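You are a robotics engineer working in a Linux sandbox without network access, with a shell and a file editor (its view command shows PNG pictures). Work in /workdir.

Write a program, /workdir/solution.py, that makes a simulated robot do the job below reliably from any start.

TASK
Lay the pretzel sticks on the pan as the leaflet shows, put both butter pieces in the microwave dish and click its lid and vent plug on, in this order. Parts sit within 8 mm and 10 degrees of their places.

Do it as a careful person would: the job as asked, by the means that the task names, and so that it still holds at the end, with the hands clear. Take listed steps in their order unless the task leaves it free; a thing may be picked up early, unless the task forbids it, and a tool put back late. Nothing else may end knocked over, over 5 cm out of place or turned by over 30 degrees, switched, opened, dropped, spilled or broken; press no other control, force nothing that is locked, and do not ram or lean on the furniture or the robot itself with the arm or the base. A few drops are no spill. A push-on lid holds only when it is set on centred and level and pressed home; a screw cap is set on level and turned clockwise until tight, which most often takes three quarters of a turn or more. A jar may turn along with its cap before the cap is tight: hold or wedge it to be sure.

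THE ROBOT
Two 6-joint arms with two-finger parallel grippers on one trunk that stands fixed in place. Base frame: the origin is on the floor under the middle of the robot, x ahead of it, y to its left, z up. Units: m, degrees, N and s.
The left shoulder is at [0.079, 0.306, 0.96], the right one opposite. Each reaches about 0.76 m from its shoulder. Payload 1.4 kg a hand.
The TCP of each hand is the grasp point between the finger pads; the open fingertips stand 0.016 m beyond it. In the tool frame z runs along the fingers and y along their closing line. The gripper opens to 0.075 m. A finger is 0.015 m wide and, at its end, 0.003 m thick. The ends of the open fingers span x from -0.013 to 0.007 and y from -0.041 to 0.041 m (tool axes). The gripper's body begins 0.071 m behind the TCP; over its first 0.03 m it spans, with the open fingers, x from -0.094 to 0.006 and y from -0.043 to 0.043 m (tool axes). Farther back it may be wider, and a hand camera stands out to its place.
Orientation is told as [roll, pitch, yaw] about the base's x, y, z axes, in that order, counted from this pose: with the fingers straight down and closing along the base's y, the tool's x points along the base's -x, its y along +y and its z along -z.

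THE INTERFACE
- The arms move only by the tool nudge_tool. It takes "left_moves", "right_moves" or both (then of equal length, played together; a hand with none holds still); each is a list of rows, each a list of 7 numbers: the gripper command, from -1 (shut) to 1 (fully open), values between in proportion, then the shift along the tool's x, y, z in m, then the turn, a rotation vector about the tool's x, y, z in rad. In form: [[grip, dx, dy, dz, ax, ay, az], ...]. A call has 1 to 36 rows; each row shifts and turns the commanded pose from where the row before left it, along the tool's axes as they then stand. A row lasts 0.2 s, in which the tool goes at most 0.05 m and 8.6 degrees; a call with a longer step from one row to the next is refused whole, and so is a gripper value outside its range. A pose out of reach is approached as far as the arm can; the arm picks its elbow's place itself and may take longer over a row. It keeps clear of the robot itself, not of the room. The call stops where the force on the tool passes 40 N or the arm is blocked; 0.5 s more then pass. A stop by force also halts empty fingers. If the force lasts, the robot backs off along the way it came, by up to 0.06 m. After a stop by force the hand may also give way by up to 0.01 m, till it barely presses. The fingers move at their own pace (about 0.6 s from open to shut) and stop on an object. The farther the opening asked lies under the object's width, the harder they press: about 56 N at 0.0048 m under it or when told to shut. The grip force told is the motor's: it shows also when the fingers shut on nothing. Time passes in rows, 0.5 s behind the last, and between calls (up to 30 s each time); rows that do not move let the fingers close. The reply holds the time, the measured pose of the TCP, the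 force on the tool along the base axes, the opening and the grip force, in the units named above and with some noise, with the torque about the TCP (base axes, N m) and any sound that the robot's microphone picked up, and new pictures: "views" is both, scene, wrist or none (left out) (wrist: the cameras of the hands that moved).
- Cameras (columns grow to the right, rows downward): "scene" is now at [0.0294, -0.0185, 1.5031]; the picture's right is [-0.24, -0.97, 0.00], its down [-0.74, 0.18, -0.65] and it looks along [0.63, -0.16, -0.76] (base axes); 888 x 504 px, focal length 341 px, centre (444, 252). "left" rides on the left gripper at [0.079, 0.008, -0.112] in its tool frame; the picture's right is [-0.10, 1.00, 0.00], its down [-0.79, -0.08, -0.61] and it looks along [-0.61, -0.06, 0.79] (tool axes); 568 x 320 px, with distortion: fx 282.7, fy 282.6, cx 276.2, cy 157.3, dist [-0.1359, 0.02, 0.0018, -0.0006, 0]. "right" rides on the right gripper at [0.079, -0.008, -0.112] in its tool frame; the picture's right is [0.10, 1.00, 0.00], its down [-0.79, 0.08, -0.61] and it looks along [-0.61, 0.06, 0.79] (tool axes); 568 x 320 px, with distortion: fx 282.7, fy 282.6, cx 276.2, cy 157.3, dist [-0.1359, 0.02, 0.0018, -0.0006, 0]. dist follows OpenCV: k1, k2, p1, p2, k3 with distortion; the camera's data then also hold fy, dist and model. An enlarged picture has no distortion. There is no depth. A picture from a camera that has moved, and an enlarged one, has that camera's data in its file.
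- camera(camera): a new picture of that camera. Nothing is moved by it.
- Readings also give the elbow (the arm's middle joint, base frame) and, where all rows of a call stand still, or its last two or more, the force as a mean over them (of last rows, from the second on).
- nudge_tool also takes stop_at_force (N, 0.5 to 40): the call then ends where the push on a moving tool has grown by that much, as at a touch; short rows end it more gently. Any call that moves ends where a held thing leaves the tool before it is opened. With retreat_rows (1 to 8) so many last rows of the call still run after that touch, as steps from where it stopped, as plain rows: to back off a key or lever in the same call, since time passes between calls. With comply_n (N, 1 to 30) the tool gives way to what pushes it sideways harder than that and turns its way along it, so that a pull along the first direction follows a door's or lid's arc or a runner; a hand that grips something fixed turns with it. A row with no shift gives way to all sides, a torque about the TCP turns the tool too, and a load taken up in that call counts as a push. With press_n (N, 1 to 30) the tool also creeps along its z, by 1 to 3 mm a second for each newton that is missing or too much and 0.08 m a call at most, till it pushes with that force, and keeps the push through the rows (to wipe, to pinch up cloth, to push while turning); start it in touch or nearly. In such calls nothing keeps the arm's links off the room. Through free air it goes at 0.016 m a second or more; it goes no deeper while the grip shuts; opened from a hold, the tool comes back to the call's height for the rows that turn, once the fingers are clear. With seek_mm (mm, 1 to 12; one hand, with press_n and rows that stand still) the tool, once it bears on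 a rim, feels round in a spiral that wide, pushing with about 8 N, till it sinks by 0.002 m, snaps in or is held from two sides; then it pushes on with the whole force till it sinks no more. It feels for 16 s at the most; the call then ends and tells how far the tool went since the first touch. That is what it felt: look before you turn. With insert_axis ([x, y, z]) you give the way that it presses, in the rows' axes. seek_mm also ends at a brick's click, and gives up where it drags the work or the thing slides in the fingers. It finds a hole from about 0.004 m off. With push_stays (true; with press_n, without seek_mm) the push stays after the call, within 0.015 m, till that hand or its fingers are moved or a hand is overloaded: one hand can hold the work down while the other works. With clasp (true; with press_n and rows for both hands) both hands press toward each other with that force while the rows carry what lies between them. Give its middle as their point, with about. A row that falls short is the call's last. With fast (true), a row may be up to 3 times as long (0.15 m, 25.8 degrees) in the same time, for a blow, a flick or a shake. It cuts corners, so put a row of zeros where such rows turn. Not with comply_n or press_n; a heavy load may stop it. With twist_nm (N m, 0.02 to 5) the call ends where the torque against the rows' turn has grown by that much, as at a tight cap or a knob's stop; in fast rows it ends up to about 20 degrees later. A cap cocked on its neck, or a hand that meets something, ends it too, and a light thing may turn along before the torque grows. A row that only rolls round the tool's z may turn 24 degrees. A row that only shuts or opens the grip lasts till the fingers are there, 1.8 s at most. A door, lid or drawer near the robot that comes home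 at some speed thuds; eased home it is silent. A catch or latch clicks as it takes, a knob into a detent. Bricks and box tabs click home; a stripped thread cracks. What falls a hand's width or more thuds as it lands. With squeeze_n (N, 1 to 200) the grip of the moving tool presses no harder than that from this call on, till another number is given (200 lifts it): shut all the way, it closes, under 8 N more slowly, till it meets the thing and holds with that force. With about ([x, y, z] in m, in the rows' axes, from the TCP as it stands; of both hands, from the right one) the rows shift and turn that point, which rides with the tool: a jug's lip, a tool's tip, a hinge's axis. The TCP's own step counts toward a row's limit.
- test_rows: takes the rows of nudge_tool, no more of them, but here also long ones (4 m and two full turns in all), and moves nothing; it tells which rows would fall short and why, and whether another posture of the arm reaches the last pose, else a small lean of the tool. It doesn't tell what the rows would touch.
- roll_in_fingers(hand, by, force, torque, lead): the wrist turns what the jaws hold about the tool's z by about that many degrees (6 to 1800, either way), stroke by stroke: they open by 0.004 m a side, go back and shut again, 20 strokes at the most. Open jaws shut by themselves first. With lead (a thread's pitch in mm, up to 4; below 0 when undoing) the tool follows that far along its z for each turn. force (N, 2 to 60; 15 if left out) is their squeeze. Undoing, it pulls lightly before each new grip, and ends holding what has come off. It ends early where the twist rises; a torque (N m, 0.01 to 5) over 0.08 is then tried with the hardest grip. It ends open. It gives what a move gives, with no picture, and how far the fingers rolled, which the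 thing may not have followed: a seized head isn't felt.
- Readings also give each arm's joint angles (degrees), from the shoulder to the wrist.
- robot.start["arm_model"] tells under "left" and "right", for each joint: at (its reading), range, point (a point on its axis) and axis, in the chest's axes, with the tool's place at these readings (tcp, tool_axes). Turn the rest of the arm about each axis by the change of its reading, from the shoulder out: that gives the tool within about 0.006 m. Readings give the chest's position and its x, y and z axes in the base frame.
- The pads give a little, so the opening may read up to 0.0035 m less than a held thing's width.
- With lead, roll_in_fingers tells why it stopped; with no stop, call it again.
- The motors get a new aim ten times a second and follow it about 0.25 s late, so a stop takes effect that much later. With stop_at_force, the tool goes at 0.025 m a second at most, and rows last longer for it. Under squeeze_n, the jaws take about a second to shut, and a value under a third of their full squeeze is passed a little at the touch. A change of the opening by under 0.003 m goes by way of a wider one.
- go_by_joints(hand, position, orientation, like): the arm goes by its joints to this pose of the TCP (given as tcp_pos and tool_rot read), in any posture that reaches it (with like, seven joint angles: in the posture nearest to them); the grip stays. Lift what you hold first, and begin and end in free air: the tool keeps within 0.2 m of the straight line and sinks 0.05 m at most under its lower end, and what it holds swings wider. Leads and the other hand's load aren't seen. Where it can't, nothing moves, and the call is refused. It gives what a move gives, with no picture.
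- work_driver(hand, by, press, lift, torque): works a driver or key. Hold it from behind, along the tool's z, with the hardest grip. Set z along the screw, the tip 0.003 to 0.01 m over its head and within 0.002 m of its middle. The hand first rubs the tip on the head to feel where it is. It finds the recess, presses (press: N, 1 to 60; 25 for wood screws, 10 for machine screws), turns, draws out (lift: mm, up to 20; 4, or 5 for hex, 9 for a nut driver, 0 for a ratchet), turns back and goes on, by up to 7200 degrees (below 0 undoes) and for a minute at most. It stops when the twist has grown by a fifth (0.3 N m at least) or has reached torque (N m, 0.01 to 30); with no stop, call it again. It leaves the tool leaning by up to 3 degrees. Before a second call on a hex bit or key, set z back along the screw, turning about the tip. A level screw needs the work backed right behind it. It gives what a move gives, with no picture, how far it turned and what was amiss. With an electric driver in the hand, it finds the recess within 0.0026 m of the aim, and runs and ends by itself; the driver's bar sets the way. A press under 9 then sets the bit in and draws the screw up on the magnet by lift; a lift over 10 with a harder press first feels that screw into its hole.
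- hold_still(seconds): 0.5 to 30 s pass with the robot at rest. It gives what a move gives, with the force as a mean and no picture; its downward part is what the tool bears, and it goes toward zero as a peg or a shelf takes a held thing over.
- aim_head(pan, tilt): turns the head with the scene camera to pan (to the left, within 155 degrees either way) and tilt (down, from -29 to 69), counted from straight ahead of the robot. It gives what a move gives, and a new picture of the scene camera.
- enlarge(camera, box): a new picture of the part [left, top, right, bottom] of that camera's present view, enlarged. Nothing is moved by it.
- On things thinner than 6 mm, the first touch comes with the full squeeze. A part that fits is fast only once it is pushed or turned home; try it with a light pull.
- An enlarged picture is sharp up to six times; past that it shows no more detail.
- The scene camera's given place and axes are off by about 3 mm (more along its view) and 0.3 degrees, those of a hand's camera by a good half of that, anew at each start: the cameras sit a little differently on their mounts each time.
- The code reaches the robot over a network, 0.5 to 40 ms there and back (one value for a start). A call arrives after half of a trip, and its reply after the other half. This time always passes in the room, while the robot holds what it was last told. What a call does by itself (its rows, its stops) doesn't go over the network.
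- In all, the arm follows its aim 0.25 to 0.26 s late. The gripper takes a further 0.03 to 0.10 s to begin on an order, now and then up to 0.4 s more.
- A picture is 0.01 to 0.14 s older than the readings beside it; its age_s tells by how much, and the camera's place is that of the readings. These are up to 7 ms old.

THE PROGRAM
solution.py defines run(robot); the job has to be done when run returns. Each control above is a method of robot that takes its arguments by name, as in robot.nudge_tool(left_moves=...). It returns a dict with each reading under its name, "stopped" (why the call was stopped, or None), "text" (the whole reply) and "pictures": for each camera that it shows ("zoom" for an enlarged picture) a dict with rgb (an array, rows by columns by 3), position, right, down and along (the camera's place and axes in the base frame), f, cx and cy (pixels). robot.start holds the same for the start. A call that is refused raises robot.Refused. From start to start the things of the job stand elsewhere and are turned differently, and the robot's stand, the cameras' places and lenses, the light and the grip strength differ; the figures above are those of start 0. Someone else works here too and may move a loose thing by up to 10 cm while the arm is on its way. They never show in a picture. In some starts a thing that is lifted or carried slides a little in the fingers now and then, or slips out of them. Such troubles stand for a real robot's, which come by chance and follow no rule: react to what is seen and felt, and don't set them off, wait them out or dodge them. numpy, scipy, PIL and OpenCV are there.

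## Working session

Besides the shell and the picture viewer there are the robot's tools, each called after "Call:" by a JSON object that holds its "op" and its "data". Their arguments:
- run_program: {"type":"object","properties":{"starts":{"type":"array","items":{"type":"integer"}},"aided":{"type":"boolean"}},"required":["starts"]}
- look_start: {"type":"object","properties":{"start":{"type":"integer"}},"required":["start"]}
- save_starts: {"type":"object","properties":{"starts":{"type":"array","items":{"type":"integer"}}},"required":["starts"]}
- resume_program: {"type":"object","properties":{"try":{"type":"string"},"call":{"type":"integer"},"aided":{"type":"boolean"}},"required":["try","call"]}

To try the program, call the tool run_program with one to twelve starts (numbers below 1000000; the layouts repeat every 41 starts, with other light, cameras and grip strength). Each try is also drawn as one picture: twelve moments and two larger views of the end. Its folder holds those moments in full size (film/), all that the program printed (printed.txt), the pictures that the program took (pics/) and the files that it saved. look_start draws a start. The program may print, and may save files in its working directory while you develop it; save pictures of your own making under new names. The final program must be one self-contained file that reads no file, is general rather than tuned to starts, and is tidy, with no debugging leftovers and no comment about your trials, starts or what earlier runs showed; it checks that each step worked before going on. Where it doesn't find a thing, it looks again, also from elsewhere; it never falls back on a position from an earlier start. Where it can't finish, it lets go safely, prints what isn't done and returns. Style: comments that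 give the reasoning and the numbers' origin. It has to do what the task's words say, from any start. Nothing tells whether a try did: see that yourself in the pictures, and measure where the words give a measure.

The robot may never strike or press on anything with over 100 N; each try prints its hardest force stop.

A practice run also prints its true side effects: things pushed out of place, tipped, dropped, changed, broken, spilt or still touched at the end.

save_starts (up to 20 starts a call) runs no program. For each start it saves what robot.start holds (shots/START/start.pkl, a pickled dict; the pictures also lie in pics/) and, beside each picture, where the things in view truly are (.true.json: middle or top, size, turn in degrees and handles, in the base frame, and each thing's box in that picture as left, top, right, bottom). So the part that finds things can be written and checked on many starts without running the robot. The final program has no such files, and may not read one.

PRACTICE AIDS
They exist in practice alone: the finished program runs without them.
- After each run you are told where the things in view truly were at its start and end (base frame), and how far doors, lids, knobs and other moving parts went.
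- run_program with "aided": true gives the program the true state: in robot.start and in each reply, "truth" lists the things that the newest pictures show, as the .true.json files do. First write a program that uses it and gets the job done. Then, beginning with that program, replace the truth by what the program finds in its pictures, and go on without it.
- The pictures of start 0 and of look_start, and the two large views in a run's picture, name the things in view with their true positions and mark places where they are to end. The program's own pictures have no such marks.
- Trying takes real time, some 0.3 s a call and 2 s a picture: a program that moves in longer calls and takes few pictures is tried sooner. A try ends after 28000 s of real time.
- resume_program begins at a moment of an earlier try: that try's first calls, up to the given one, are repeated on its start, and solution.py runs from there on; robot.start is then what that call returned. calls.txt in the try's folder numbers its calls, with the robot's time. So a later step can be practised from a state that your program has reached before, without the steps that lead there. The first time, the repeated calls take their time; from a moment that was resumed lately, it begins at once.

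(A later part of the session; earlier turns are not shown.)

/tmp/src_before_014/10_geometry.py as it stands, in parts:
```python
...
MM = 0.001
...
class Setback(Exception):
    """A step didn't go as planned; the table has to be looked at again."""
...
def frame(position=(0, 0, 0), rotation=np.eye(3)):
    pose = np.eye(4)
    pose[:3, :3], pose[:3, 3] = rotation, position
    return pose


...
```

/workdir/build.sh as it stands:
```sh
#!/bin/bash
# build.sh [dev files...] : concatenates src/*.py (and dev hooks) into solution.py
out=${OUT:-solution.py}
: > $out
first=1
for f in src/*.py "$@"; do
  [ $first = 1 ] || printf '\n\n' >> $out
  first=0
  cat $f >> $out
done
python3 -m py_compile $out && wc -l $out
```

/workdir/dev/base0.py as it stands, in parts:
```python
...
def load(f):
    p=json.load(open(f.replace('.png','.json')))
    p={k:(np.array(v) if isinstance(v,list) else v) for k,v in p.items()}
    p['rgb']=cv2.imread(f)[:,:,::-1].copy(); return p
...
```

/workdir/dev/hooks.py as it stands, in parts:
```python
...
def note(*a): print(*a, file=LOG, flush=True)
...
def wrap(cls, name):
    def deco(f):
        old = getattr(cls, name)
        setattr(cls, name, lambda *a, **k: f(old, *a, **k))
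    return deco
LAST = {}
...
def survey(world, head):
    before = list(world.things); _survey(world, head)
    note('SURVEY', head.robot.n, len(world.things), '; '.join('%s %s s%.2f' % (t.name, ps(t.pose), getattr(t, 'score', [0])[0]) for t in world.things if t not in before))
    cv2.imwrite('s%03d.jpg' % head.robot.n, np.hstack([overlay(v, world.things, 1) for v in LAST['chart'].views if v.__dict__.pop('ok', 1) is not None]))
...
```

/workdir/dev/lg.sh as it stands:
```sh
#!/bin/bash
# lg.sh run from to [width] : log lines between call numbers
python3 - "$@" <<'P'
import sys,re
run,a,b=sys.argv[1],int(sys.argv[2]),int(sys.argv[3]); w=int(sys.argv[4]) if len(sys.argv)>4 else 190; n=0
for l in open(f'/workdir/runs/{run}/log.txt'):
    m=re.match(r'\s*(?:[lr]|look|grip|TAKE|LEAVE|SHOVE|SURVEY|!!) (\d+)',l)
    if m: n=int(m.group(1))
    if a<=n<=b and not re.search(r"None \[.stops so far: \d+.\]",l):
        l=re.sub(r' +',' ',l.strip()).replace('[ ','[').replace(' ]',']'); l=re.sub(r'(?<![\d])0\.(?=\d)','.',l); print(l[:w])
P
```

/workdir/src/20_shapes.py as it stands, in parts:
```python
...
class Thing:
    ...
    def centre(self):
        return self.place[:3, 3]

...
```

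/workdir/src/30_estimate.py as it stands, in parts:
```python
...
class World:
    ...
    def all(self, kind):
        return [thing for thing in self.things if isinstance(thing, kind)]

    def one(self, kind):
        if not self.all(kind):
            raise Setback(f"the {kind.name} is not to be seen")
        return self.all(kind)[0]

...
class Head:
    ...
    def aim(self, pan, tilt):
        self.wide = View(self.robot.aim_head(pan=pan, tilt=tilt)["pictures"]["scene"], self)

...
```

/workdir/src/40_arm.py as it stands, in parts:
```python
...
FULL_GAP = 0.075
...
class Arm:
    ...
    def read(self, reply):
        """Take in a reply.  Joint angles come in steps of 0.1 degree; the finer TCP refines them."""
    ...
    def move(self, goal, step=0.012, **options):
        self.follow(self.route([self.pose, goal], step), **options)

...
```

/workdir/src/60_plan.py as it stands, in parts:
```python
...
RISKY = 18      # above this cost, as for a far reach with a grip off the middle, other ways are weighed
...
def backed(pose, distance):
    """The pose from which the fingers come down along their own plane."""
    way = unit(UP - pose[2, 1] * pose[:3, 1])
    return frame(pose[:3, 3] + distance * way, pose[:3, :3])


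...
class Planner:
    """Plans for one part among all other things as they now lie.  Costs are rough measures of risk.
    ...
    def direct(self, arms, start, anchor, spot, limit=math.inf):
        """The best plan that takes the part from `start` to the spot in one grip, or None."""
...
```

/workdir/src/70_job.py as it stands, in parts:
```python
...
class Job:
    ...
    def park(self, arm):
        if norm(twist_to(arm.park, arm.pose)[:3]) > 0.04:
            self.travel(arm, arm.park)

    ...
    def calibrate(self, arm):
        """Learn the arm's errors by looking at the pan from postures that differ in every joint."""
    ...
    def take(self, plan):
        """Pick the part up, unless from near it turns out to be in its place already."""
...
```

```bash
cd /workdir; python3 - <<'P'
import pickle,glob
out=[]
for d in sorted(glob.glob('runs/020_*')):
    R,V=pickle.load(open(d+'/rec.pkl','rb'))
    for i,(n,name,k,rep) in enumerate(R):
        if name=='nudge_tool' and 7<k.get('squeeze_n',99)<9:
            h='left' if 'left_moves' in k else 'right'
            out.append('%.1f/%.0f'%(rep[h+'_finger_gap']*1e3,rep[h+'_gripper_force']))
print(*out)
P
cat > dev/x1.py <<'P'
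REG = [[(2, 21, 0)], [(2, 21, 21)], [(2, 21, 0)], [(2, 21, 21)], [(2.5, 21, 21)]]
BUT = [[(4, 27.5, 27.5), (7.8, 26.5, 26.5), (7.8, 0, 0)], [(6, 27, 27), (4, 28.5, 28.5), (5, 0, 0)]]
def raw(s, seq, **k):
    r = s.robot.nudge_tool(**{s.name + '_moves': [[2 * o * MM / FULL_GAP - 1, 0, 0, 0, 0, 0, 0] for o in seq]}, **k); s.read(r)
    if r['stopped']: s.command = s.reading; LAST['why'] = r['stopped']
    return round(s.gap * 1e3, 1), r[s.name + '_gripper_force'], int(bool(r['stopped'])), r['clock']
@wrap(Arm, 'grip')
def _(old, s, opening, **k):
    if 'squeeze_n' not in k: return old(s, opening, **k)
    RNG = LAST['rng']; top = s.opening * 1e3; butter = LAST['name'] in ('wh', 'ha')
    for q, o, o2 in (BUT if butter else REG)[LAST['i']]:
        out = []
        for n in range(30 if butter else 36):
            start = float(RNG.uniform(37 if butter else 32, max(top, 33))); t = raw(s, [start] * 2)[3]
            a = raw(s, [o] * 10, squeeze_n=q)
            b = raw(s, [o2] * 12) if not (a[2] or butter) else a
            out.append((round(start, 1), *a[:3], round(a[3] - t, 1), *b[:3]))
            if n > 1 and all((x[5] + x[6] / 4 < 30 if butter else x[5] + x[6] / 1.35 < 23.2) for x in out[-2:]): break
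        note('EXP', (q, (o, o2), LAST['name'], out))
        if n < 29: break
    old(s, top * MM); s.move(backed(s.pose, 0.04))
    raise Setback('exp')
@wrap(Job, 'do')
def _(old, s):
    for arm in s.arms: arm.move(arm.park, 0.045)
    s.head.aim(0, 58); survey(s.world, s.head)
    LAST['rng'] = np.random.default_rng(int(s.world.one(Pan).centre[1] * 1e6) % 100000)
    for arm, things in zip(s.arms, (s.world.all(Stick)[:5], s.world.all(Butter))):
        s.calibrate(arm)
        for LAST['i'], p in enumerate(things):
            LAST['name'] = p.name[:2]
            try: s.take(Planner(s.world, p).direct([arm], p.place, None, p.place, RISKY))
            except Exception as e: note(e)
        s.park(arm)
P
./build.sh dev/hooks.py dev/x1.py
```

```text
30.3/8 30.6/7 29.9/6 30.2/7 30.1/7 30.1/8 30.4/8 30.1/6 30.0/8 29.5/8 30.1/8 30.1/7 29.8/11 29.8/8 30.4/5 30.2/7 30.4/7 30.4/6
2285 solution.py
```

Call:
{"op": "run_program", "data": {"starts": [9,10,11,13,18], "aided": true}}

```text
start 9: the program ran to its end; ended at 1619 s after 698 calls; force stops 0; side effects: salted stick broken; salted stick broken; rye stick broken; butter stick broken; picture: runs/023_start9/film.png
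truly, at the start (base frame, m): fluted pan middle [0.464, -0.067, 0.734], turned 90.0 degrees; salted pretzel stick middle [0.471, 0.412, 0.751], turned 0.0 degrees; rye pretzel stick middle [0.33, 0.288, 0.737], turned 88.0 degrees; salted pretzel stick middle [0.475, 0.365, 0.751], turned -1.0 degrees; rye pretzel stick middle [0.466, 0.318, 0.751], turned 1.0 degrees; salted pretzel stick middle [0.468, 0.2, 0.751], turned -13.0 degrees; rye pretzel stick middle [0.366, 0.133, 0.748], turned -2.0 degrees; salted pretzel stick middle [0.474, 0.271, 0.751], turned -1.0 degrees; microwave dish middle [0.444, -0.344, 0.748], turned -93.0 degrees; whole butter stick middle [0.324, -0.401, 0.747], turned -99.0 degrees; half butter stick middle [0.32, -0.073, 0.741], turned 87.0 degrees; microwave dish lid middle [0.545, -0.355, 0.737], turned -90.0 degrees; vent plug middle [0.322, 0.011, 0.736], turned -27.0 degrees; plug rest middle [0.327, -0.16, 0.731], turned -90.0 degrees; dough board middle [0.471, 0.271, 0.732], turned -90.0 degrees; butter board middle [0.332, -0.356, 0.728], turned -99.0 degrees
truly, at the end (base frame, m): fluted pan middle [0.464, -0.067, 0.734], turned 90.0 degrees; salted pretzel stick middle [0.472, 0.411, 0.751], turned 0.0 degrees; rye pretzel stick middle [0.33, 0.288, 0.737], turned 88.0 degrees; salted pretzel stick middle [0.475, 0.361, 0.751], turned -2.0 degrees; rye pretzel stick middle [0.466, 0.318, 0.751], turned 1.0 degrees; salted pretzel stick middle [0.47, 0.201, 0.751], turned -13.0 degrees; rye pretzel stick middle [0.359, 0.135, 0.747], turned -2.0 degrees; salted pretzel stick middle [0.474, 0.27, 0.751], turned -1.0 degrees; microwave dish middle [0.444, -0.344, 0.748], turned -93.0 degrees; whole butter stick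 middle [0.321, -0.4, 0.747], turned -98.0 degrees; half butter stick middle [0.317, -0.071, 0.741], turned 88.0 degrees; microwave dish lid middle [0.545, -0.355, 0.737], turned -90.0 degrees; vent plug middle [0.322, 0.011, 0.736], turned -27.0 degrees; caddy handle middle [0.342, -0.605, 0.751], turned 0.0 degrees; butter board middle [0.332, -0.356, 0.728], turned -99.0 degrees; caddy slat middle [0.397, -0.6, 0.753], turned -90.0 degrees

start 10: the program ran to its end; ended at 1344 s after 587 calls; force stops 0; side effects: salted stick broken; salted stick broken; salted stick broken; butter half broken; picture: runs/023_start10/film.png
truly, at the start (base frame, m): fluted pan middle [0.47, -0.105, 0.734], turned -90.0 degrees; salted pretzel stick middle [0.403, 0.373, 0.751], turned 3.0 degrees; rye pretzel stick middle [0.412, 0.185, 0.751], turned 2.0 degrees; salted pretzel stick middle [0.409, 0.326, 0.751], turned 2.0 degrees; rye pretzel stick middle [0.402, 0.279, 0.751], turned 4.0 degrees; salted pretzel stick middle [0.297, 0.042, 0.737], turned -101.0 degrees; rye pretzel stick middle [0.42, 0.092, 0.751], turned 2.0 degrees; salted pretzel stick middle [0.284, 0.245, 0.737], turned -72.0 degrees; microwave dish middle [0.439, -0.431, 0.748], turned -90.0 degrees; whole butter stick middle [0.341, -0.448, 0.747], turned -87.0 degrees; half butter stick middle [0.305, -0.346, 0.747], turned 29.0 degrees; microwave dish lid middle [0.562, -0.425, 0.737], turned -91.0 degrees; vent plug middle [0.313, -0.103, 0.736], turned 25.0 degrees; butter board middle [0.339, -0.403, 0.728], turned -87.0 degrees; plug rest middle [0.327, -0.21, 0.731], turned -90.0 degrees; dough board middle [0.409, 0.232, 0.732], turned -87.0 degrees
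truly, at the end (base frame, m): fluted pan middle [0.47, -0.105, 0.734], turned -90.0 degrees; salted pretzel stick middle [0.403, 0.373, 0.751], turned 2.0 degrees; rye pretzel stick middle [0.413, 0.185, 0.751], turned 2.0 degrees; salted pretzel stick middle [0.409, 0.327, 0.751], turned 1.0 degrees; rye pretzel stick middle [0.402, 0.279, 0.751], turned 4.0 degrees; salted pretzel stick middle [0.298, 0.042, 0.737], turned -101.0 degrees; rye pretzel stick middle [0.42, 0.094, 0.751], turned 2.0 degrees; salted pretzel stick middle [0.283, 0.245, 0.737], turned -72.0 degrees; microwave dish middle [0.439, -0.431, 0.748], turned -90.0 degrees; whole butter stick middle [0.343, -0.448, 0.747], turned -88.0 degrees; half butter stick middle [0.306, -0.345, 0.747], turned 30.0 degrees; microwave dish lid middle [0.562, -0.425, 0.737], turned -91.0 degrees; vent plug middle [0.313, -0.103, 0.736], turned 25.0 degrees; butter board middle [0.341, -0.403, 0.728], turned -88.0 degrees; caddy handle middle [0.342, -0.655, 0.751], turned 0.0 degrees; caddy slat middle [0.397, -0.65, 0.753], turned -90.0 degrees

start 11: the program ran to its end; ended at 1599 s after 678 calls; force stops 0; side effects: salted stick broken; butter stick broken; butter half broken; picture: runs/023_start11/film.png
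truly, at the start (base frame, m): fluted pan middle [0.42, -0.063, 0.734], turned -92.0 degrees; salted pretzel stick middle [0.41, 0.439, 0.751], turned 0.0 degrees; rye pretzel stick middle [0.291, 0.255, 0.737], turned 98.0 degrees; salted pretzel stick middle [0.414, 0.392, 0.751], turned -1.0 degrees; rye pretzel stick middle [0.405, 0.345, 0.751], turned 1.0 degrees; salted pretzel stick middle [0.401, 0.246, 0.751], turned -173.0 degrees; rye pretzel stick middle [0.302, 0.136, 0.748], turned -10.0 degrees; salted pretzel stick middle [0.413, 0.298, 0.751], turned 0.0 degrees; microwave dish middle [0.396, -0.352, 0.748], turned -88.0 degrees; whole butter stick middle [0.292, -0.397, 0.747], turned -95.0 degrees; half butter stick middle [0.303, -0.276, 0.747], turned -95.0 degrees; microwave dish lid middle [0.495, -0.355, 0.737], turned -90.0 degrees; vent plug middle [0.299, -0.017, 0.736], turned 75.0 degrees; plug rest middle [0.277, -0.16, 0.731], turned -90.0 degrees; butter board middle [0.296, -0.352, 0.728], turned -95.0 degrees; dough board middle [0.41, 0.298, 0.732], turned -90.0 degrees
truly, at the end (base frame, m): fluted pan middle [0.42, -0.063, 0.734], turned -92.0 degrees; salted pretzel stick middle [0.411, 0.441, 0.751], turned 0.0 degrees; rye pretzel stick middle [0.288, 0.255, 0.737], turned 98.0 degrees; salted pretzel stick middle [0.415, 0.391, 0.751], turned -1.0 degrees; rye pretzel stick middle [0.405, 0.345, 0.751], turned 1.0 degrees; salted pretzel stick middle [0.402, 0.247, 0.751], turned -173.0 degrees; rye pretzel stick middle [0.297, 0.136, 0.747], turned -11.0 degrees; salted pretzel stick middle [0.414, 0.3, 0.751], turned 0.0 degrees; microwave dish middle [0.396, -0.352, 0.748], turned -88.0 degrees; whole butter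 stick middle [0.294, -0.397, 0.747], turned -95.0 degrees; half butter stick middle [0.301, -0.275, 0.747], turned -95.0 degrees; microwave dish lid middle [0.495, -0.355, 0.737], turned -90.0 degrees; vent plug middle [0.299, -0.017, 0.736], turned 75.0 degrees; caddy handle middle [0.292, -0.605, 0.751], turned 0.0 degrees; caddy slat middle [0.347, -0.6, 0.753], turned -90.0 degrees; butter board middle [0.296, -0.352, 0.728], turned -95.0 degrees

start 13: the program ran to its end; ended at 1300 s after 570 calls; force stops 0; side effects: salted stick broken; salted stick broken; butter stick broken; butter half broken; picture: runs/023_start13/film.png
truly, at the start (base frame, m): fluted pan middle [0.469, 0.004, 0.734], turned -87.0 degrees; salted pretzel stick middle [0.469, 0.494, 0.751], turned 3.0 degrees; rye pretzel stick middle [0.48, 0.306, 0.751], turned 2.0 degrees; salted pretzel stick middle [0.476, 0.447, 0.751], turned 2.0 degrees; rye pretzel stick middle [0.469, 0.4, 0.751], turned 4.0 degrees; salted pretzel stick middle [0.316, 0.246, 0.737], turned 104.0 degrees; rye pretzel stick middle [0.488, 0.212, 0.751], turned 2.0 degrees; salted pretzel stick middle [0.479, 0.353, 0.751], turned 3.0 degrees; microwave dish middle [0.447, -0.288, 0.748], turned -95.0 degrees; whole butter stick middle [0.34, -0.272, 0.747], turned 108.0 degrees; half butter stick middle [0.298, 0.087, 0.741], turned 131.0 degrees; microwave dish lid middle [0.553, -0.292, 0.737], turned -87.0 degrees; vent plug middle [0.327, -0.026, 0.736], turned -44.0 degrees; plug rest middle [0.327, -0.11, 0.731], turned -90.0 degrees; butter board middle [0.333, -0.291, 0.728], turned -83.0 degrees; dough board middle [0.477, 0.353, 0.732], turned -87.0 degrees
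truly, at the end (base frame, m): fluted pan middle [0.469, 0.004, 0.734], turned -87.0 degrees; salted pretzel stick middle [0.47, 0.493, 0.751], turned 3.0 degrees; rye pretzel stick middle [0.481, 0.308, 0.751], turned 2.0 degrees; salted pretzel stick middle [0.475, 0.443, 0.751], turned 1.0 degrees; rye pretzel stick middle [0.47, 0.398, 0.751], turned 4.0 degrees; salted pretzel stick middle [0.315, 0.246, 0.737], turned 104.0 degrees; rye pretzel stick middle [0.489, 0.214, 0.751], turned 2.0 degrees; salted pretzel stick middle [0.481, 0.349, 0.751], turned 2.0 degrees; microwave dish middle [0.447, -0.288, 0.748], turned -95.0 degrees; whole butter stick middle [0.339, -0.273, 0.747], turned 108.0 degrees; half butter stick middle [0.297, 0.086, 0.741], turned 130.0 degrees; microwave dish lid middle [0.553, -0.292, 0.737], turned -87.0 degrees; vent plug middle [0.327, -0.026, 0.736], turned -44.0 degrees; caddy handle middle [0.342, -0.555, 0.751], turned 0.0 degrees; caddy slat middle [0.397, -0.55, 0.753], turned -90.0 degrees; caddy slat middle [0.442, -0.55, 0.753], turned -90.0 degrees

start 18: the program ran to its end; ended at 1601 s after 698 calls; force stops 0; side effects: rye stick broken; salted stick broken; salted stick broken; butter half broken; picture: runs/023_start18/film.png
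truly, at the start (base frame, m): fluted pan middle [0.526, -0.171, 0.734], turned -90.0 degrees; salted pretzel stick middle [0.51, 0.339, 0.751], turned 0.0 degrees; rye pretzel stick middle [0.511, 0.151, 0.751], turned -1.0 degrees; salted pretzel stick middle [0.514, 0.292, 0.751], turned -1.0 degrees; rye pretzel stick middle [0.505, 0.245, 0.751], turned 1.0 degrees; salted pretzel stick middle [0.506, 0.104, 0.751], turned 1.0 degrees; rye pretzel stick middle [0.376, 0.091, 0.737], turned 92.0 degrees; salted pretzel stick middle [0.513, 0.198, 0.751], turned 0.0 degrees; microwave dish middle [0.493, -0.463, 0.748], turned -89.0 degrees; whole butter stick middle [0.392, -0.528, 0.747], turned -126.0 degrees; half butter stick middle [0.395, -0.394, 0.747], turned 31.0 degrees; microwave dish lid middle [0.595, -0.455, 0.737], turned -90.0 degrees; vent plug middle [0.367, -0.085, 0.736], turned 144.0 degrees; plug rest middle [0.377, -0.26, 0.731], turned -90.0 degrees; butter board middle [0.39, -0.455, 0.728], turned -90.0 degrees; dough board middle [0.51, 0.198, 0.732], turned -90.0 degrees
truly, at the end (base frame, m): fluted pan middle [0.526, -0.171, 0.734], turned -90.0 degrees; salted pretzel stick middle [0.51, 0.336, 0.751], turned -1.0 degrees; rye pretzel stick middle [0.511, 0.151, 0.751], turned -1.0 degrees; salted pretzel stick middle [0.515, 0.291, 0.751], turned -1.0 degrees; rye pretzel stick middle [0.505, 0.246, 0.751], turned 1.0 degrees; salted pretzel stick middle [0.506, 0.105, 0.751], turned 1.0 degrees; rye pretzel stick middle [0.376, 0.091, 0.737], turned 92.0 degrees; salted pretzel stick middle [0.513, 0.198, 0.751], turned 0.0 degrees; microwave dish middle [0.493, -0.463, 0.748], turned -89.0 degrees; whole butter stick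 middle [0.389, -0.526, 0.747], turned -127.0 degrees; half butter stick middle [0.396, -0.396, 0.747], turned 31.0 degrees; microwave dish lid middle [0.595, -0.455, 0.737], turned -90.0 degrees; vent plug middle [0.367, -0.085, 0.736], turned 144.0 degrees; butter board middle [0.39, -0.455, 0.728], turned -90.0 degrees; caddy handle middle [0.392, -0.705, 0.751], turned 0.0 degrees; plug rest middle [0.377, -0.26, 0.731], turned -90.0 degrees
```

```bash
cd /workdir; cat > dev/exp.py <<'P'
import sys,glob,collections,numpy as np
E=[]
for f in sorted(glob.glob(f'runs/{sys.argv[1]}*/log.txt')):
    s=int(f.split('start')[1].split('/')[0])
    for l in open(f):
        if l.startswith('EXP'): E.append((s,)+eval(l[4:]))
by=collections.defaultdict(list)
for s,q,o,name,out in E:
    A=np.array(out); k=4 if name in('wh','ha') else 1.35
    w=A[:,5]+A[:,6]/k; lim=30.8 if k==4 else 24.5
    i=next((i for i in range(len(w)) if np.median(w[i:i+3])<lim and w[i]<lim),None)
    by[k,q,o].append('%d%s n%d a%d b%d w%.1f'%(s,name,len(out),A[:,3].sum(),(A[:,7]-A[:,3]).sum(),np.median(w[-3:]))+('' if i is None else ' @%d %.1f/%.0f>%.1f/%.0f'%(i,*A[i,[1,2,5,6]])))
for k in sorted(by): print(k,' | '.join(by[k]))
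P
python3 dev/exp.py 023
```

```text
(1.35, 2, (21, 0)) 10sa n34 a7 b0 w21.4 @2 24.0/0>24.0/0 | 10sa n19 a1 b0 w20.8 @17 20.8/0>20.8/0 | 11sa n29 a4 b0 w21.4 @26 23.6/0>23.6/0 | 11sa n36 a0 b0 w25.9 | 13sa n4 a1 b0 w21.1 @2 21.1/0>21.1/0 | 13sa n36 a12 b0 w24.0 @12 22.7/1>22.7/1 | 18sa n21 a3 b0 w21.2 @19 21.1/0>21.1/0 | 18sa n36 a4 b0 w24.1 @24 22.6/3>22.6/2 | 9sa n33 a5 b0 w21.0 @17 24.1/0>24.1/0 | 9sa n31 a1 b0 w21.2 @29 21.1/0>21.1/0
(1.35, 2, (21, 21)) 10sa n21 a1 b0 w21.2 @19 21.2/0>21.2/0 | 10sa n36 a8 b0 w24.5 @4 22.4/3>22.4/3 | 11sa n36 a0 b0 w26.0 | 11sa n36 a0 b0 w25.4 | 13sa n36 a2 b0 w24.9 | 13sa n27 a1 b0 w21.8 @25 20.5/0>20.5/0 | 18sa n15 a1 b0 w21.2 @13 21.1/0>21.1/0 | 18sa n36 a0 b0 w25.8 | 9sa n36 a1 b0 w24.8 @8 23.2/2>23.2/2 | 9sa n36 a0 b0 w25.8
(1.35, 2.5, (21, 21)) 10ry n36 a3 b0 w24.1 @34 23.6/0>23.6/0 | 11ry n36 a3 b0 w25.6 | 13ry n36 a0 b0 w24.8 | 18ry n11 a1 b0 w21.0 @9 20.9/0>20.9/0 | 9ry n10 a1 b0 w21.1 @8 21.1/0>21.1/0
(4, 4, (27.5, 27.5)) 10wh n3 a1 b0 w29.1 @1 28.0/4>28.0/4 | 11wh n4 a1 b0 w28.0 @2 27.5/2>27.5/2 | 13wh n6 a1 b0 w28.2 @4 27.5/3>27.5/3 | 18wh n30 a0 b0 w31.1 | 9wh n14 a1 b0 w28.0 @7 28.7/6>28.7/6
(4, 4, (28.5, 28.5)) 10ha n6 a1 b0 w28.6 @4 28.6/0>28.6/0 | 11ha n3 a1 b0 w28.1 @0 29.1/0>29.1/0 | 13ha n4 a1 b0 w29.4 @0 28.8/7>28.8/7 | 18ha n7 a1 b0 w28.3 @0 29.8/4>29.8/4 | 9ha n30 a0 b0 w31.2
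(4, 5, (0, 0)) 9ha n15 a0 b0 w29.9 @8 29.0/6>29.0/6
(4, 6, (27, 27)) 10ha n30 a0 b0 w30.9 | 11ha n30 a0 b0 w31.4 | 13ha n30 a0 b0 w30.4 @16 28.8/6>28.8/6 | 18ha n30 a0 b0 w30.8 @25 29.5/5>29.5/5 | 9ha n30 a0 b0 w31.4
(4, 7.8, (0, 0)) 18wh n30 a0 b0 w31.3
(4, 7.8, (26.5, 26.5)) 18wh n30 a0 b0 w31.4
```

```bash
cd /workdir; python3 - <<'P'
import pickle,glob,re,numpy as np
for run in ('022','023'):
  ev=[];tot=0
  for d in sorted(glob.glob(f'runs/{run}_*')):
    R,V=pickle.load(open(d+'/rec.pkl','rb')); last=None; fresh=True
    for i,(n,name,k,rep) in enumerate(R):
        if name=='camera': fresh=True
        if name=='nudge_tool' and 'squeeze_n' in k:
            h='left' if 'left_moves' in k else 'right'
            o=round((k[h+'_moves'][-1][0]+1)*37.5,1)
            if o!=21 or not fresh: continue
            tot+=1
            g,f=rep[h+'_finger_gap']*1e3,rep[h+'_gripper_force']; p=R[i-1][3]
            if rep['stopped'] or g+f/1.35<24.3:
                fresh=g+f/1.35>24.8 and False
                nx=[r[3] for r in R[i+1:i+8] if 'squeeze_n' in r[2]][:1]
                ev.append('%.0f>%.1f/%.0f %.1fs r%s nxt%s'%(p[h+'_finger_gap']*1e3,g,f,rep['clock']-p['clock']-(p[h+'_finger_gap']*1e3-24)/19,re.findall(r'row (\d+)',rep['stopped'] or 'row 0')[0],''.join('%.1f'%(x[h+'_finger_gap']*1e3+x[h+'_gripper_force']/1.35) for x in nx)))
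  print(run,tot,' | '.join(ev))
P
```

```text
022 448 35>25.2/5 2.6s r7 nxt25.9 | 31>21.9/4 1.9s r7 nxt24.7 | 44>21.2/3 2.5s r7 nxt23.8 | 38>21.8/4 2.1s r7 nxt23.9
023 502 38>24.0/0 2.8s r10 nxt24.4 | 35>21.2/0 2.0s r8 nxt20.1 | 35>20.8/0 2.2s r9 nxt21.2 | 44>21.6/4 2.2s r8 nxt24.7 | 34>23.8/0 1.7s r6 nxt25.9 | 38>23.0/11 2.0s r7 nxt24.6 | 34>23.5/15 2.3s r9 nxt25.3 | 41>21.1/0 2.4s r8 nxt20.9 | 40>22.4/4 2.0s r8 nxt24.9 | 43>23.4/5 3.6s r10 nxt25.0 | 36>20.5/0 2.1s r7 nxt21.8 | 44>23.5/9 2.2s r8 nxt25.4 | 41>21.1/0 2.8s r10 nxt20.4 | 40>22.1/4 2.6s r10 nxt24.5 | 37>20.9/0 3.2s r10 nxt20.9 | 33>24.1/0 2.5s r8 nxt23.7 | 36>21.8/9 2.3s r10 nxt24.8 | 40>21.1/0 2.6s r10 nxt21.2 | 34>21.1/0 2.3s r9 nxt20.3
```

```bash
cd /workdir; cat > dev/x1.py <<'P'
REG = [(2, 0, 'none'), (2, 0, 'band'), (2, 0, 'change'), (3, 0, 'band'), (2, 0, 'band'), (2, 0, 'change'), (3, 0, 'none')]
BUT = [(7.8, 0, 'none'), (7.8, 0, 'change')]
def raw(s, seq, dx=0, **k):
    r = s.robot.nudge_tool(**{s.name + '_moves': [[2 * o * MM / FULL_GAP - 1, dx, 0, 0, 0, 0, 0] for o in seq]}, **k)
    s.command = s.command @ frame((dx * len(seq), 0, 0))
    return rd(s, r)
def rd(s, r):
    s.read(r)
    if r['stopped']: s.command = s.reading; LAST['why'] = r['stopped']
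    return round(s.gap * 1e3, 1), r[s.name + '_gripper_force'], int(bool(r['stopped'])), round(r['clock'] - LAST['t'], 1)
@wrap(Arm, 'grip')
def _(old, s, opening, **k):
    if 'squeeze_n' not in k: return old(s, opening, **k)
    RNG = LAST['rng']; top = s.opening * 1e3; butter = LAST['name'] in ('wh', 'ha'); out = []
    q, o, mode = (BUT if butter else REG)[LAST['i']]; W, K = (32, 4) if butter else (26, 1.35); bad = 0
    for n in range(90 if butter else 60):
        LAST['t'] = 0; start = float(RNG.uniform(37 if butter else 32, max(top, 33))); LAST['t'] = raw(s, [start] * 2, -0.00015)[3]
        seq = [raw(s, [o], 0.0003, squeeze_n=q)]; ok = None
        while ok is None and len(seq) < 9:
            g, f = seq[-1][:2]; touched = [x for x in seq if x[0] < W - 0.5]
            if mode == 'band' and g < W - q / K - 1.3: ok = False
            elif len(touched) > 1 and abs(g - seq[-2][0]) < 0.4: ok = True
            elif mode != 'none' and len(touched) > 1: ok = False
            else: seq.append(rd(s, s.robot.hold_still(seconds=0.5)))
        if ok: seq.append(rd(s, s.robot.hold_still(seconds=2)))
        out.append((round(start, 1), ok, seq))
        bad = (bad + 1) * (seq[-1][0] + seq[-1][1] / K < W - 2.5)
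        if bad > 2: break
    note('EXP', (q, mode, LAST['name'], out))
    old(s, top * MM); s.move(backed(s.pose, 0.04))
    raise Setback('exp')
@wrap(Job, 'do')
def _(old, s):
    for arm in s.arms: arm.move(arm.park, 0.045)
    s.head.aim(0, 58); survey(s.world, s.head)
    LAST['rng'] = np.random.default_rng(int(s.world.one(Pan).centre[1] * 1e6) % 100000)
    for arm, things in zip(s.arms, (s.world.all(Stick), s.world.all(Butter))):
        s.calibrate(arm)
        for LAST['i'], p in enumerate(things):
            LAST['name'] = p.name[:2]
            try: s.take(Planner(s.world, p).direct([arm], p.place, None, p.place, RISKY))
            except Exception as e: note(e)
        s.park(arm)
P
./build.sh dev/hooks.py dev/x1.py
```

```text
2294 solution.py
```

Call:
{"op": "run_program", "data": {"starts": [9,10,13,18], "aided": true}}

```text
start 9: the program ran to its end; ended at 776 s after 501 calls; force stops 0; side effects: none; picture: runs/024_start9/film.png
truly, at the start (base frame, m): fluted pan middle [0.464, -0.067, 0.734], turned 90.0 degrees; salted pretzel stick middle [0.471, 0.412, 0.751], turned 0.0 degrees; rye pretzel stick middle [0.33, 0.288, 0.737], turned 88.0 degrees; salted pretzel stick middle [0.475, 0.365, 0.751], turned -1.0 degrees; rye pretzel stick middle [0.466, 0.318, 0.751], turned 1.0 degrees; salted pretzel stick middle [0.468, 0.2, 0.751], turned -13.0 degrees; rye pretzel stick middle [0.366, 0.133, 0.748], turned -2.0 degrees; salted pretzel stick middle [0.474, 0.271, 0.751], turned -1.0 degrees; microwave dish middle [0.444, -0.344, 0.748], turned -93.0 degrees; whole butter stick middle [0.324, -0.401, 0.747], turned -99.0 degrees; half butter stick middle [0.32, -0.073, 0.741], turned 87.0 degrees;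 microwave dish lid middle [0.545, -0.355, 0.737], turned -90.0 degrees; vent plug middle [0.322, 0.011, 0.736], turned -27.0 degrees; plug rest middle [0.327, -0.16, 0.731], turned -90.0 degrees; dough board middle [0.471, 0.271, 0.732], turned -90.0 degrees; butter board middle [0.332, -0.356, 0.728], turned -99.0 degrees
truly, at the end (base frame, m): fluted pan middle [0.494, -0.073, 0.734], turned 90.0 degrees; salted pretzel stick middle [0.47, 0.421, 0.751], turned -1.0 degrees; rye pretzel stick middle [0.327, 0.288, 0.737], turned 88.0 degrees; salted pretzel stick middle [0.475, 0.366, 0.751], turned -1.0 degrees; rye pretzel stick middle [0.466, 0.309, 0.751], turned 3.0 degrees; salted pretzel stick middle [0.469, 0.201, 0.751], turned -13.0 degrees; rye pretzel stick middle [0.357, 0.132, 0.747], turned -2.0 degrees; salted pretzel stick middle [0.474, 0.272, 0.751], turned 0.0 degrees; microwave dish middle [0.444, -0.344, 0.748], turned -93.0 degrees; whole butter stick middle [0.324, -0.401, 0.747], turned -99.0 degrees; half butter stick middle [0.32, -0.073, 0.741], turned 87.0 degrees; microwave dish lid middle [0.545, -0.355, 0.737], turned -90.0 degrees; vent plug middle [0.322, 0.011, 0.736], turned -27.0 degrees; caddy handle middle [0.342, -0.605, 0.751], turned 0.0 degrees; caddy slat middle [0.397, -0.6, 0.753], turned -90.0 degrees; butter board middle [0.332, -0.356, 0.728], turned -99.0 degrees

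start 10: the program ran to its end; ended at 1633 s after 1061 calls; force stops 0; side effects: salted stick broken; salted stick broken; butter stick broken; picture: runs/024_start10/film.png
truly, at the start (base frame, m): fluted pan middle [0.47, -0.105, 0.734], turned -90.0 degrees; salted pretzel stick middle [0.403, 0.373, 0.751], turned 3.0 degrees; rye pretzel stick middle [0.412, 0.185, 0.751], turned 2.0 degrees; salted pretzel stick middle [0.409, 0.326, 0.751], turned 2.0 degrees; rye pretzel stick middle [0.402, 0.279, 0.751], turned 4.0 degrees; salted pretzel stick middle [0.297, 0.042, 0.737], turned -101.0 degrees; rye pretzel stick middle [0.42, 0.092, 0.751], turned 2.0 degrees; salted pretzel stick middle [0.284, 0.245, 0.737], turned -72.0 degrees; microwave dish middle [0.439, -0.431, 0.748], turned -90.0 degrees; whole butter stick middle [0.341, -0.448, 0.747], turned -87.0 degrees; half butter stick middle [0.305, -0.346, 0.747], turned 29.0 degrees; microwave dish lid middle [0.562, -0.425, 0.737], turned -91.0 degrees; vent plug middle [0.313, -0.103, 0.736], turned 25.0 degrees; butter board middle [0.339, -0.403, 0.728], turned -87.0 degrees; plug rest middle [0.327, -0.21, 0.731], turned -90.0 degrees; dough board middle [0.409, 0.232, 0.732], turned -87.0 degrees
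truly, at the end (base frame, m): fluted pan middle [0.47, -0.105, 0.734], turned -90.0 degrees; salted pretzel stick middle [0.402, 0.373, 0.751], turned 2.0 degrees; rye pretzel stick middle [0.413, 0.185, 0.751], turned 2.0 degrees; salted pretzel stick middle [0.408, 0.324, 0.751], turned 1.0 degrees; rye pretzel stick middle [0.402, 0.279, 0.751], turned 4.0 degrees; salted pretzel stick middle [0.295, 0.043, 0.737], turned -101.0 degrees; rye pretzel stick middle [0.421, 0.091, 0.751], turned 2.0 degrees; salted pretzel stick middle [0.283, 0.246, 0.737], turned -72.0 degrees; microwave dish middle [0.439, -0.431, 0.748], turned -90.0 degrees; whole butter stick middle [0.34, -0.449, 0.747], turned -88.0 degrees; half butter stick middle [0.318, -0.371, 0.747], turned 31.0 degrees; microwave dish lid middle [0.562, -0.425, 0.737], turned -91.0 degrees; vent plug middle [0.313, -0.103, 0.736], turned 25.0 degrees; caddy handle middle [0.342, -0.655, 0.751], turned 0.0 degrees; butter board middle [0.341, -0.403, 0.728], turned -88.0 degrees; caddy slat middle [0.397, -0.65, 0.753], turned -90.0 degrees

start 13: the program ran to its end; ended at 1121 s after 712 calls; force stops 0; side effects: rye stick broken; salted stick broken; picture: runs/024_start13/film.png
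truly, at the start (base frame, m): fluted pan middle [0.469, 0.004, 0.734], turned -87.0 degrees; salted pretzel stick middle [0.469, 0.494, 0.751], turned 3.0 degrees; rye pretzel stick middle [0.48, 0.306, 0.751], turned 2.0 degrees; salted pretzel stick middle [0.476, 0.447, 0.751], turned 2.0 degrees; rye pretzel stick middle [0.469, 0.4, 0.751], turned 4.0 degrees; salted pretzel stick middle [0.316, 0.246, 0.737], turned 104.0 degrees; rye pretzel stick middle [0.488, 0.212, 0.751], turned 2.0 degrees; salted pretzel stick middle [0.479, 0.353, 0.751], turned 3.0 degrees; microwave dish middle [0.447, -0.288, 0.748], turned -95.0 degrees; whole butter stick middle [0.34, -0.272, 0.747], turned 108.0 degrees; half butter stick middle [0.298, 0.087, 0.741], turned 131.0 degrees; microwave dish lid middle [0.553, -0.292, 0.737], turned -87.0 degrees; vent plug middle [0.327, -0.026, 0.736], turned -44.0 degrees; plug rest middle [0.327, -0.11, 0.731], turned -90.0 degrees; butter board middle [0.333, -0.291, 0.728], turned -83.0 degrees; dough board middle [0.477, 0.353, 0.732], turned -87.0 degrees
truly, at the end (base frame, m): fluted pan middle [0.469, 0.004, 0.734], turned -87.0 degrees; salted pretzel stick middle [0.47, 0.494, 0.751], turned 3.0 degrees; rye pretzel stick middle [0.485, 0.272, 0.751], turned 17.0 degrees; salted pretzel stick middle [0.484, 0.369, 0.751], turned 17.0 degrees; rye pretzel stick middle [0.454, 0.316, 0.752], turned 17.0 degrees; salted pretzel stick middle [0.349, 0.325, 0.737], turned 104.0 degrees; rye pretzel stick middle [0.488, 0.218, 0.751], turned 3.0 degrees; salted pretzel stick middle [0.478, 0.297, 0.751], turned 17.0 degrees; microwave dish middle [0.447, -0.288, 0.748], turned -95.0 degrees; whole butter stick middle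 [0.342, -0.275, 0.747], turned 109.0 degrees; half butter stick middle [0.297, 0.086, 0.741], turned 130.0 degrees; microwave dish lid middle [0.553, -0.292, 0.737], turned -87.0 degrees; vent plug middle [0.327, -0.026, 0.736], turned -44.0 degrees; caddy handle middle [0.342, -0.555, 0.751], turned 0.0 degrees; caddy slat middle [0.397, -0.55, 0.753], turned -90.0 degrees; caddy slat middle [0.442, -0.55, 0.753], turned -90.0 degrees

start 18: the program ran to its end; ended at 1730 s after 1094 calls; force stops 0; side effects: salted stick on the floor; salted stick broken; picture: runs/024_start18/film.png
truly, at the start (base frame, m): fluted pan middle [0.526, -0.171, 0.734], turned -90.0 degrees; salted pretzel stick middle [0.51, 0.339, 0.751], turned 0.0 degrees; rye pretzel stick middle [0.511, 0.151, 0.751], turned -1.0 degrees; salted pretzel stick middle [0.514, 0.292, 0.751], turned -1.0 degrees; rye pretzel stick middle [0.505, 0.245, 0.751], turned 1.0 degrees; salted pretzel stick middle [0.506, 0.104, 0.751], turned 1.0 degrees; rye pretzel stick middle [0.376, 0.091, 0.737], turned 92.0 degrees; salted pretzel stick middle [0.513, 0.198, 0.751], turned 0.0 degrees; microwave dish middle [0.493, -0.463, 0.748], turned -89.0 degrees; whole butter stick middle [0.392, -0.528, 0.747], turned -126.0 degrees; half butter stick middle [0.395, -0.394, 0.747], turned 31.0 degrees; microwave dish lid middle [0.595, -0.455, 0.737], turned -90.0 degrees; vent plug middle [0.367, -0.085, 0.736], turned 144.0 degrees; plug rest middle [0.377, -0.26, 0.731], turned -90.0 degrees; butter board middle [0.39, -0.455, 0.728], turned -90.0 degrees; dough board middle [0.51, 0.198, 0.732], turned -90.0 degrees
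truly, at the end (base frame, m): fluted pan middle [0.526, -0.171, 0.734], turned -90.0 degrees; salted pretzel stick middle [0.556, 0.614, 0.012], turned 141.0 degrees; rye pretzel stick middle [0.511, 0.151, 0.751], turned -1.0 degrees; salted pretzel stick middle [0.513, 0.298, 0.751], turned -7.0 degrees; rye pretzel stick middle [0.504, 0.238, 0.751], turned 1.0 degrees; salted pretzel stick middle [0.505, 0.1, 0.751], turned 2.0 degrees; rye pretzel stick middle [0.376, 0.091, 0.737], turned 92.0 degrees; salted pretzel stick middle [0.513, 0.208, 0.751], turned -3.0 degrees; microwave dish middle [0.493, -0.463, 0.748], turned -89.0 degrees; whole butter stick middle [0.386, -0.528, 0.747], turned -126.0 degrees; half butter stick middle [0.395, -0.395, 0.747], turned 31.0 degrees; microwave dish lid middle [0.595, -0.455, 0.737], turned -90.0 degrees; vent plug middle [0.367, -0.085, 0.736], turned 144.0 degrees; butter board middle [0.389, -0.456, 0.728], turned -90.0 degrees; caddy handle middle [0.392, -0.705, 0.751], turned 0.0 degrees; caddy slat middle [0.447, -0.7, 0.753], turned -90.0 degrees
```

```bash
cd /workdir; grep -v -E "^ +(look|l|r) " runs/024_start18/log.txt | grep -v "stops so far" | cut -c1-330 | sed -n 2,22p
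```

```text
CAL left off [-0.1  0.3 -0.3 -0.5  0.5 -0. ] play [-1.5 -0.1 -0.  -0.4 -0.4  0. ] sag [ 0.   0.1  0.   0.2 -0.   0. ] base [-5.5  1.6 -1.7  0.3 -0.5  0.2] mount [-2.1 -1.6  3.7 -0.1 -0.1 -0. ] cast [2.  4.7] head [-3.1  1.4  6.9 -0.1  0.   0. ]
TAKE 17 salted stick (0.507 0.106 0.751 y2 t0) left cost 1.6 grasp (-0.005 0.000 0.010 p15 y0 r0) to None (0.507 0.106 0.751 y2 t0) t=64
EXP (2, 'none', 'sa', [(32.5, True, [(24.5, 2.3, 0, 1.1), (24.5, 2.1, 0, 2.1), (24.5, 1.2, 0, 4.6)]), (36.8, True, [(24.0, 2.0, 0, 1.5), (24.0, 2.3, 0, 2.5), (24.0, 1.8, 0, 5.1)]), (35.4, True, [(23.8, 2.5, 0, 1.3), (23.8, 3.3, 0, 2.4), (23.8, 2.5, 0, 4.9)]), (38.0, True, [(22.3, 7.1, 0, 1.5), (22.1, 5.1, 0, 2.5), (22.1, 5.5, 0,
   grip 114 (0.0445,) {} gap 43.9 0.2
SETBACK exp
exp
TAKE 115 salted stick (0.512 0.199 0.750 y1 t0) left cost 1.5 grasp (-0.005 0.000 0.010 p15 y0 r0) to None (0.512 0.199 0.750 y1 t0) t=233
EXP (2, 'band', 'sa', [(39.4, False, [(22.6, 3.9, 0, 1.7)]), (41.9, False, [(22.6, 4.5, 0, 1.7)]), (37.8, True, [(24.7, 1.4, 0, 1.6), (24.7, 1.3, 0, 2.6), (24.7, 1.8, 0, 5.1)]), (44.2, False, [(22.6, 4.1, 0, 1.9)]), (41.5, False, [(22.3, 4.7, 0, 2.1)]), (38.9, True, [(23.8, 2.4, 0, 1.8), (23.8, 2.2, 0, 2.8), (23.8, 1.8, 0, 5.3)]
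   grip 296 (0.0445,) {} gap 44.9 0.2
SETBACK exp
exp
TAKE 297 salted stick (0.513 0.294 0.750 y-1 t0) left cost 1.2 grasp (-0.005 0.000 0.010 p15 y0 r0) to None (0.513 0.294 0.750 y-1 t0) t=598
SETBACK the fingers didn't get down beside the salted stick
the fingers didn't get down beside the salted stick
TAKE 307 salted stick (0.522 0.351 0.737 y-1 t0) left cost 0.7 grasp (-0.005 0.000 0.010 p15 y0 r0) to None (0.522 0.351 0.737 y-1 t0) t=614
   !! 308 None ['heard: thud, thud']
SETBACK the fingers didn't get down beside the salted stick
the fingers didn't get down beside the salted stick
TAKE 317 rye stick (0.512 0.153 0.750 y-0 t0) left cost 1.7 grasp (-0.005 0.000 0.010 p15 y0 r0) to None (0.512 0.153 0.750 y-0 t0) t=632
SETBACK the fingers didn't get down beside the rye stick
the fingers didn't get down beside the rye stick
```

```bash
cd /workdir; dev/lg.sh 024_start18 296 310 170 | grep -v "^EXP" | grep -v "^look" | head -14; cat > dev/exp.py <<'P'
import sys,glob,collections,numpy as np
E=[]
for f in sorted(glob.glob(f'runs/{sys.argv[1]}*/log.txt')):
    s=int(f.split('start')[1].split('/')[0])
    for l in open(f):
        if l.startswith('EXP'): E.append((s,)+eval(l[4:]))
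for s,q,mode,name,out in sorted(E,key=lambda e:e[1:3]):
    W,K=(32,4) if name in('wh','ha') else (26,1.35); o=[]
    for i,(st,ok,seq) in enumerate(out):
        t=[x for x in seq if x[0]<W-.5]
        if t and (np.ptp([x[0] for x in t[1:] or t])>.6 or seq[-1][0]+seq[-1][1]/K<W-2 or max(x[1] for x in t)>q+7):
            o.append('@%d '%i+'>'.join('%.1f/%.0f'%x[:2] for x in seq)+'(%.1f)'%(seq[0][3]-(st-W+1.5)/19))
    print(s,q,mode,name,len(out),'acc',sum(bool(x[1]) for x in out),*o[:3])
P
python3 dev/exp.py 024
```

```text
grip 296 (.0445,) {} gap 44.9 .2
l 297 n5 (.505 .200 .796 p15 y-0 r0) miss [-4.6 1.7 -.3 0. -.5 .1] F [-.7 1. -2.] gap 45.1
SETBACK exp
exp
TAKE 297 salted stick (.513 .294 .750 y-1 t0) left cost 1.2 grasp (-.005 .000 .010 p15 y0 r0) to None (.513 .294 .750 y-1 t0) t=598
l 298 n5 (.468 .294 .805 p15 y-1 r-0) miss [-6.5 -.3 .9 .2 .1 .1] F [1.2 .3 1.5] gap 74.9
l 300 n4 (.508 .294 .786 p15 y-1 r-0) miss [-8.7 -0. -5.3 -0. .8 -.4] F [-5.5 -.1 1.2] gap 53.0
l 302 n3 (.508 .294 .783 p15 y-1 r-0) miss [-9.9 -.4 -5.7 0. 1.2 .1] F [-4.4 .3 1.2] gap 43.9
l 303 n3 (.508 .294 .783 p15 y-1 r-0) miss [-10.7 .1 -6.7 .1 1.3 -0.] F [-3.2 -.1 -.7] gap 43.9
l 304 n3 (.508 .294 .783 p15 y-1 r-0) miss [-9.9 .1 -6. .1 1.2 -0.] F [-3.4 .4 .3] gap 43.9
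l 305 n4 (.508 .294 .760 p15 y-1 r-0) miss [-9. -0. -4.4 .1 1. -.1] F [-3.7 -.5 1.4] gap 43.9
l 306 n3 (.508 .294 .760 p15 y-1 r-0) miss [-7.2 -.1 -4.1 .1 .7 -.1] F [.8 -.2 1.6] gap 43.9
l 307 n2 (.508 .294 .760 p15 y-1 r-0) miss [-7.1 -.1 -4.2 .1 .7 -.1] F [-.4 0. 1.7] gap 43.9
SETBACK the fingers didn't get down beside the salted stick
10 2 band sa 53 acc 20 @1 24.0/9>22.0/5(0.8) @38 23.6/21>20.0/19(1.4) @39 21.0/2(0.9)
13 2 band sa 55 acc 24 @17 20.8/10(1.5) @24 24.0/1>23.0/0(0.9) @32 24.6/1>20.8/9(0.9)
18 2 band sa 60 acc 24
9 2 band ry 60 acc 15 @24 21.3/19(1.6) @32 22.7/2(0.9) @34 22.0/2(0.9)
10 2 change sa 22 acc 18 @6 21.6/6>20.0/3(1.4) @7 21.6/2>21.6/2>21.6/2(0.8) @8 21.2/8>19.6/6(1.3)
13 2 change ry 25 acc 21 @7 24.3/9>22.4/4(0.7) @21 24.3/1>24.3/2>15.7/19(0.9) @22 18.2/14>15.7/6(1.3)
10 2 none sa 13 acc 13 @10 21.4/7>18.6/10>18.6/6>18.6/5(2.0) @11 21.0/2>21.0/2>21.0/2(1.0) @12 21.2/1>21.2/1>21.2/1(1.0)
18 2 none sa 21 acc 21 @5 23.0/11>21.8/6>21.8/5>21.8/5(0.8) @18 24.5/2>19.7/12>18.7/6>18.7/6>18.7/5(1.3) @19 19.4/8>18.7/5>18.7/5>18.7/5(1.0)
9 2 none sa 60 acc 60 @18 23.1/9>22.1/5>22.1/5>22.1/5(0.9)
10 3 band sa 60 acc 12 @29 22.0/2(1.1) @31 21.2/3(0.9) @33 21.2/2(1.1)
10 7.8 change ha 90 acc 90
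18 7.8 change ha 90 acc 90
10 7.8 none wh 38 acc 38 @35 28.8/13>26.4/3>26.0/9>26.0/9(1.0) @36 25.6/12>25.6/12>25.6/12(1.3) @37 26.0/9>26.0/10>26.0/9(1.3)
13 7.8 none wh 90 acc 90
18 7.8 none wh 90 acc 90
```

```bash
cd /workdir; cat > dev/x1.py <<'P'
REG = [(200, 23), (200, 22), (200, 23.7), (200, 22.5), (12, 22.5), (200, 21.3), (25, 22.5)]
BUT = [(200, 29.3), (200, 30)]
def raw(s, seq, **k):
    r = s.robot.nudge_tool(**{s.name + '_moves': [[2 * o * MM / FULL_GAP - 1, 0, 0, 0, 0, 0, 0] for o in seq]}, **k); s.read(r)
    if r['stopped']: s.command = s.reading
    return round(s.gap * 1e3, 1), r[s.name + '_gripper_force'], int(bool(r['stopped'])), round(r['clock'] - LAST['t'], 1)
@wrap(Arm, 'grip')
def _(old, s, opening, **k):
    if 'squeeze_n' not in k: return old(s, opening, **k)
    RNG = LAST['rng']; top = s.opening * 1e3; butter = LAST['name'] in ('wh', 'ha'); out = []
    q, o = (BUT if butter else REG)[LAST['i']]; W, K = (32, 4) if butter else (26, 1.35); bad = 0
    for n in range(40):
        LAST['t'] = 0; start = float(RNG.uniform(36 if butter else 29, max(top, 33))); LAST['t'] = raw(s, [start] * 2)[3]
        seq = [raw(s, [o], squeeze_n=q), raw(s, [o] * 10)]
        out.append((round(start, 1), True, seq))
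        bad = (bad + 1) * (seq[-1][1] < 0.7)
        if bad > 2: break
    note('EXP', (q, o, LAST['name'], out))
    old(s, top * MM); s.move(backed(s.pose, 0.04))
    raise Setback('exp')
@wrap(Job, 'do')
def _(old, s):
    for arm in s.arms: arm.move(arm.park, 0.045)
    s.head.aim(0, 58); survey(s.world, s.head)
    LAST['rng'] = np.random.default_rng(int(s.world.one(Pan).centre[1] * 1e6) % 100000)
    for arm, things in zip(s.arms, (s.world.all(Stick), s.world.all(Butter))):
        s.calibrate(arm)
        for LAST['i'], p in enumerate(things):
            LAST['name'] = p.name[:2]
            try: s.take(Planner(s.world, p).direct([arm], p.place, None, p.place, RISKY))
            except Exception as e: note(e)
        s.park(arm)
P
./build.sh dev/hooks.py dev/x1.py
```

```text
2283 solution.py
```

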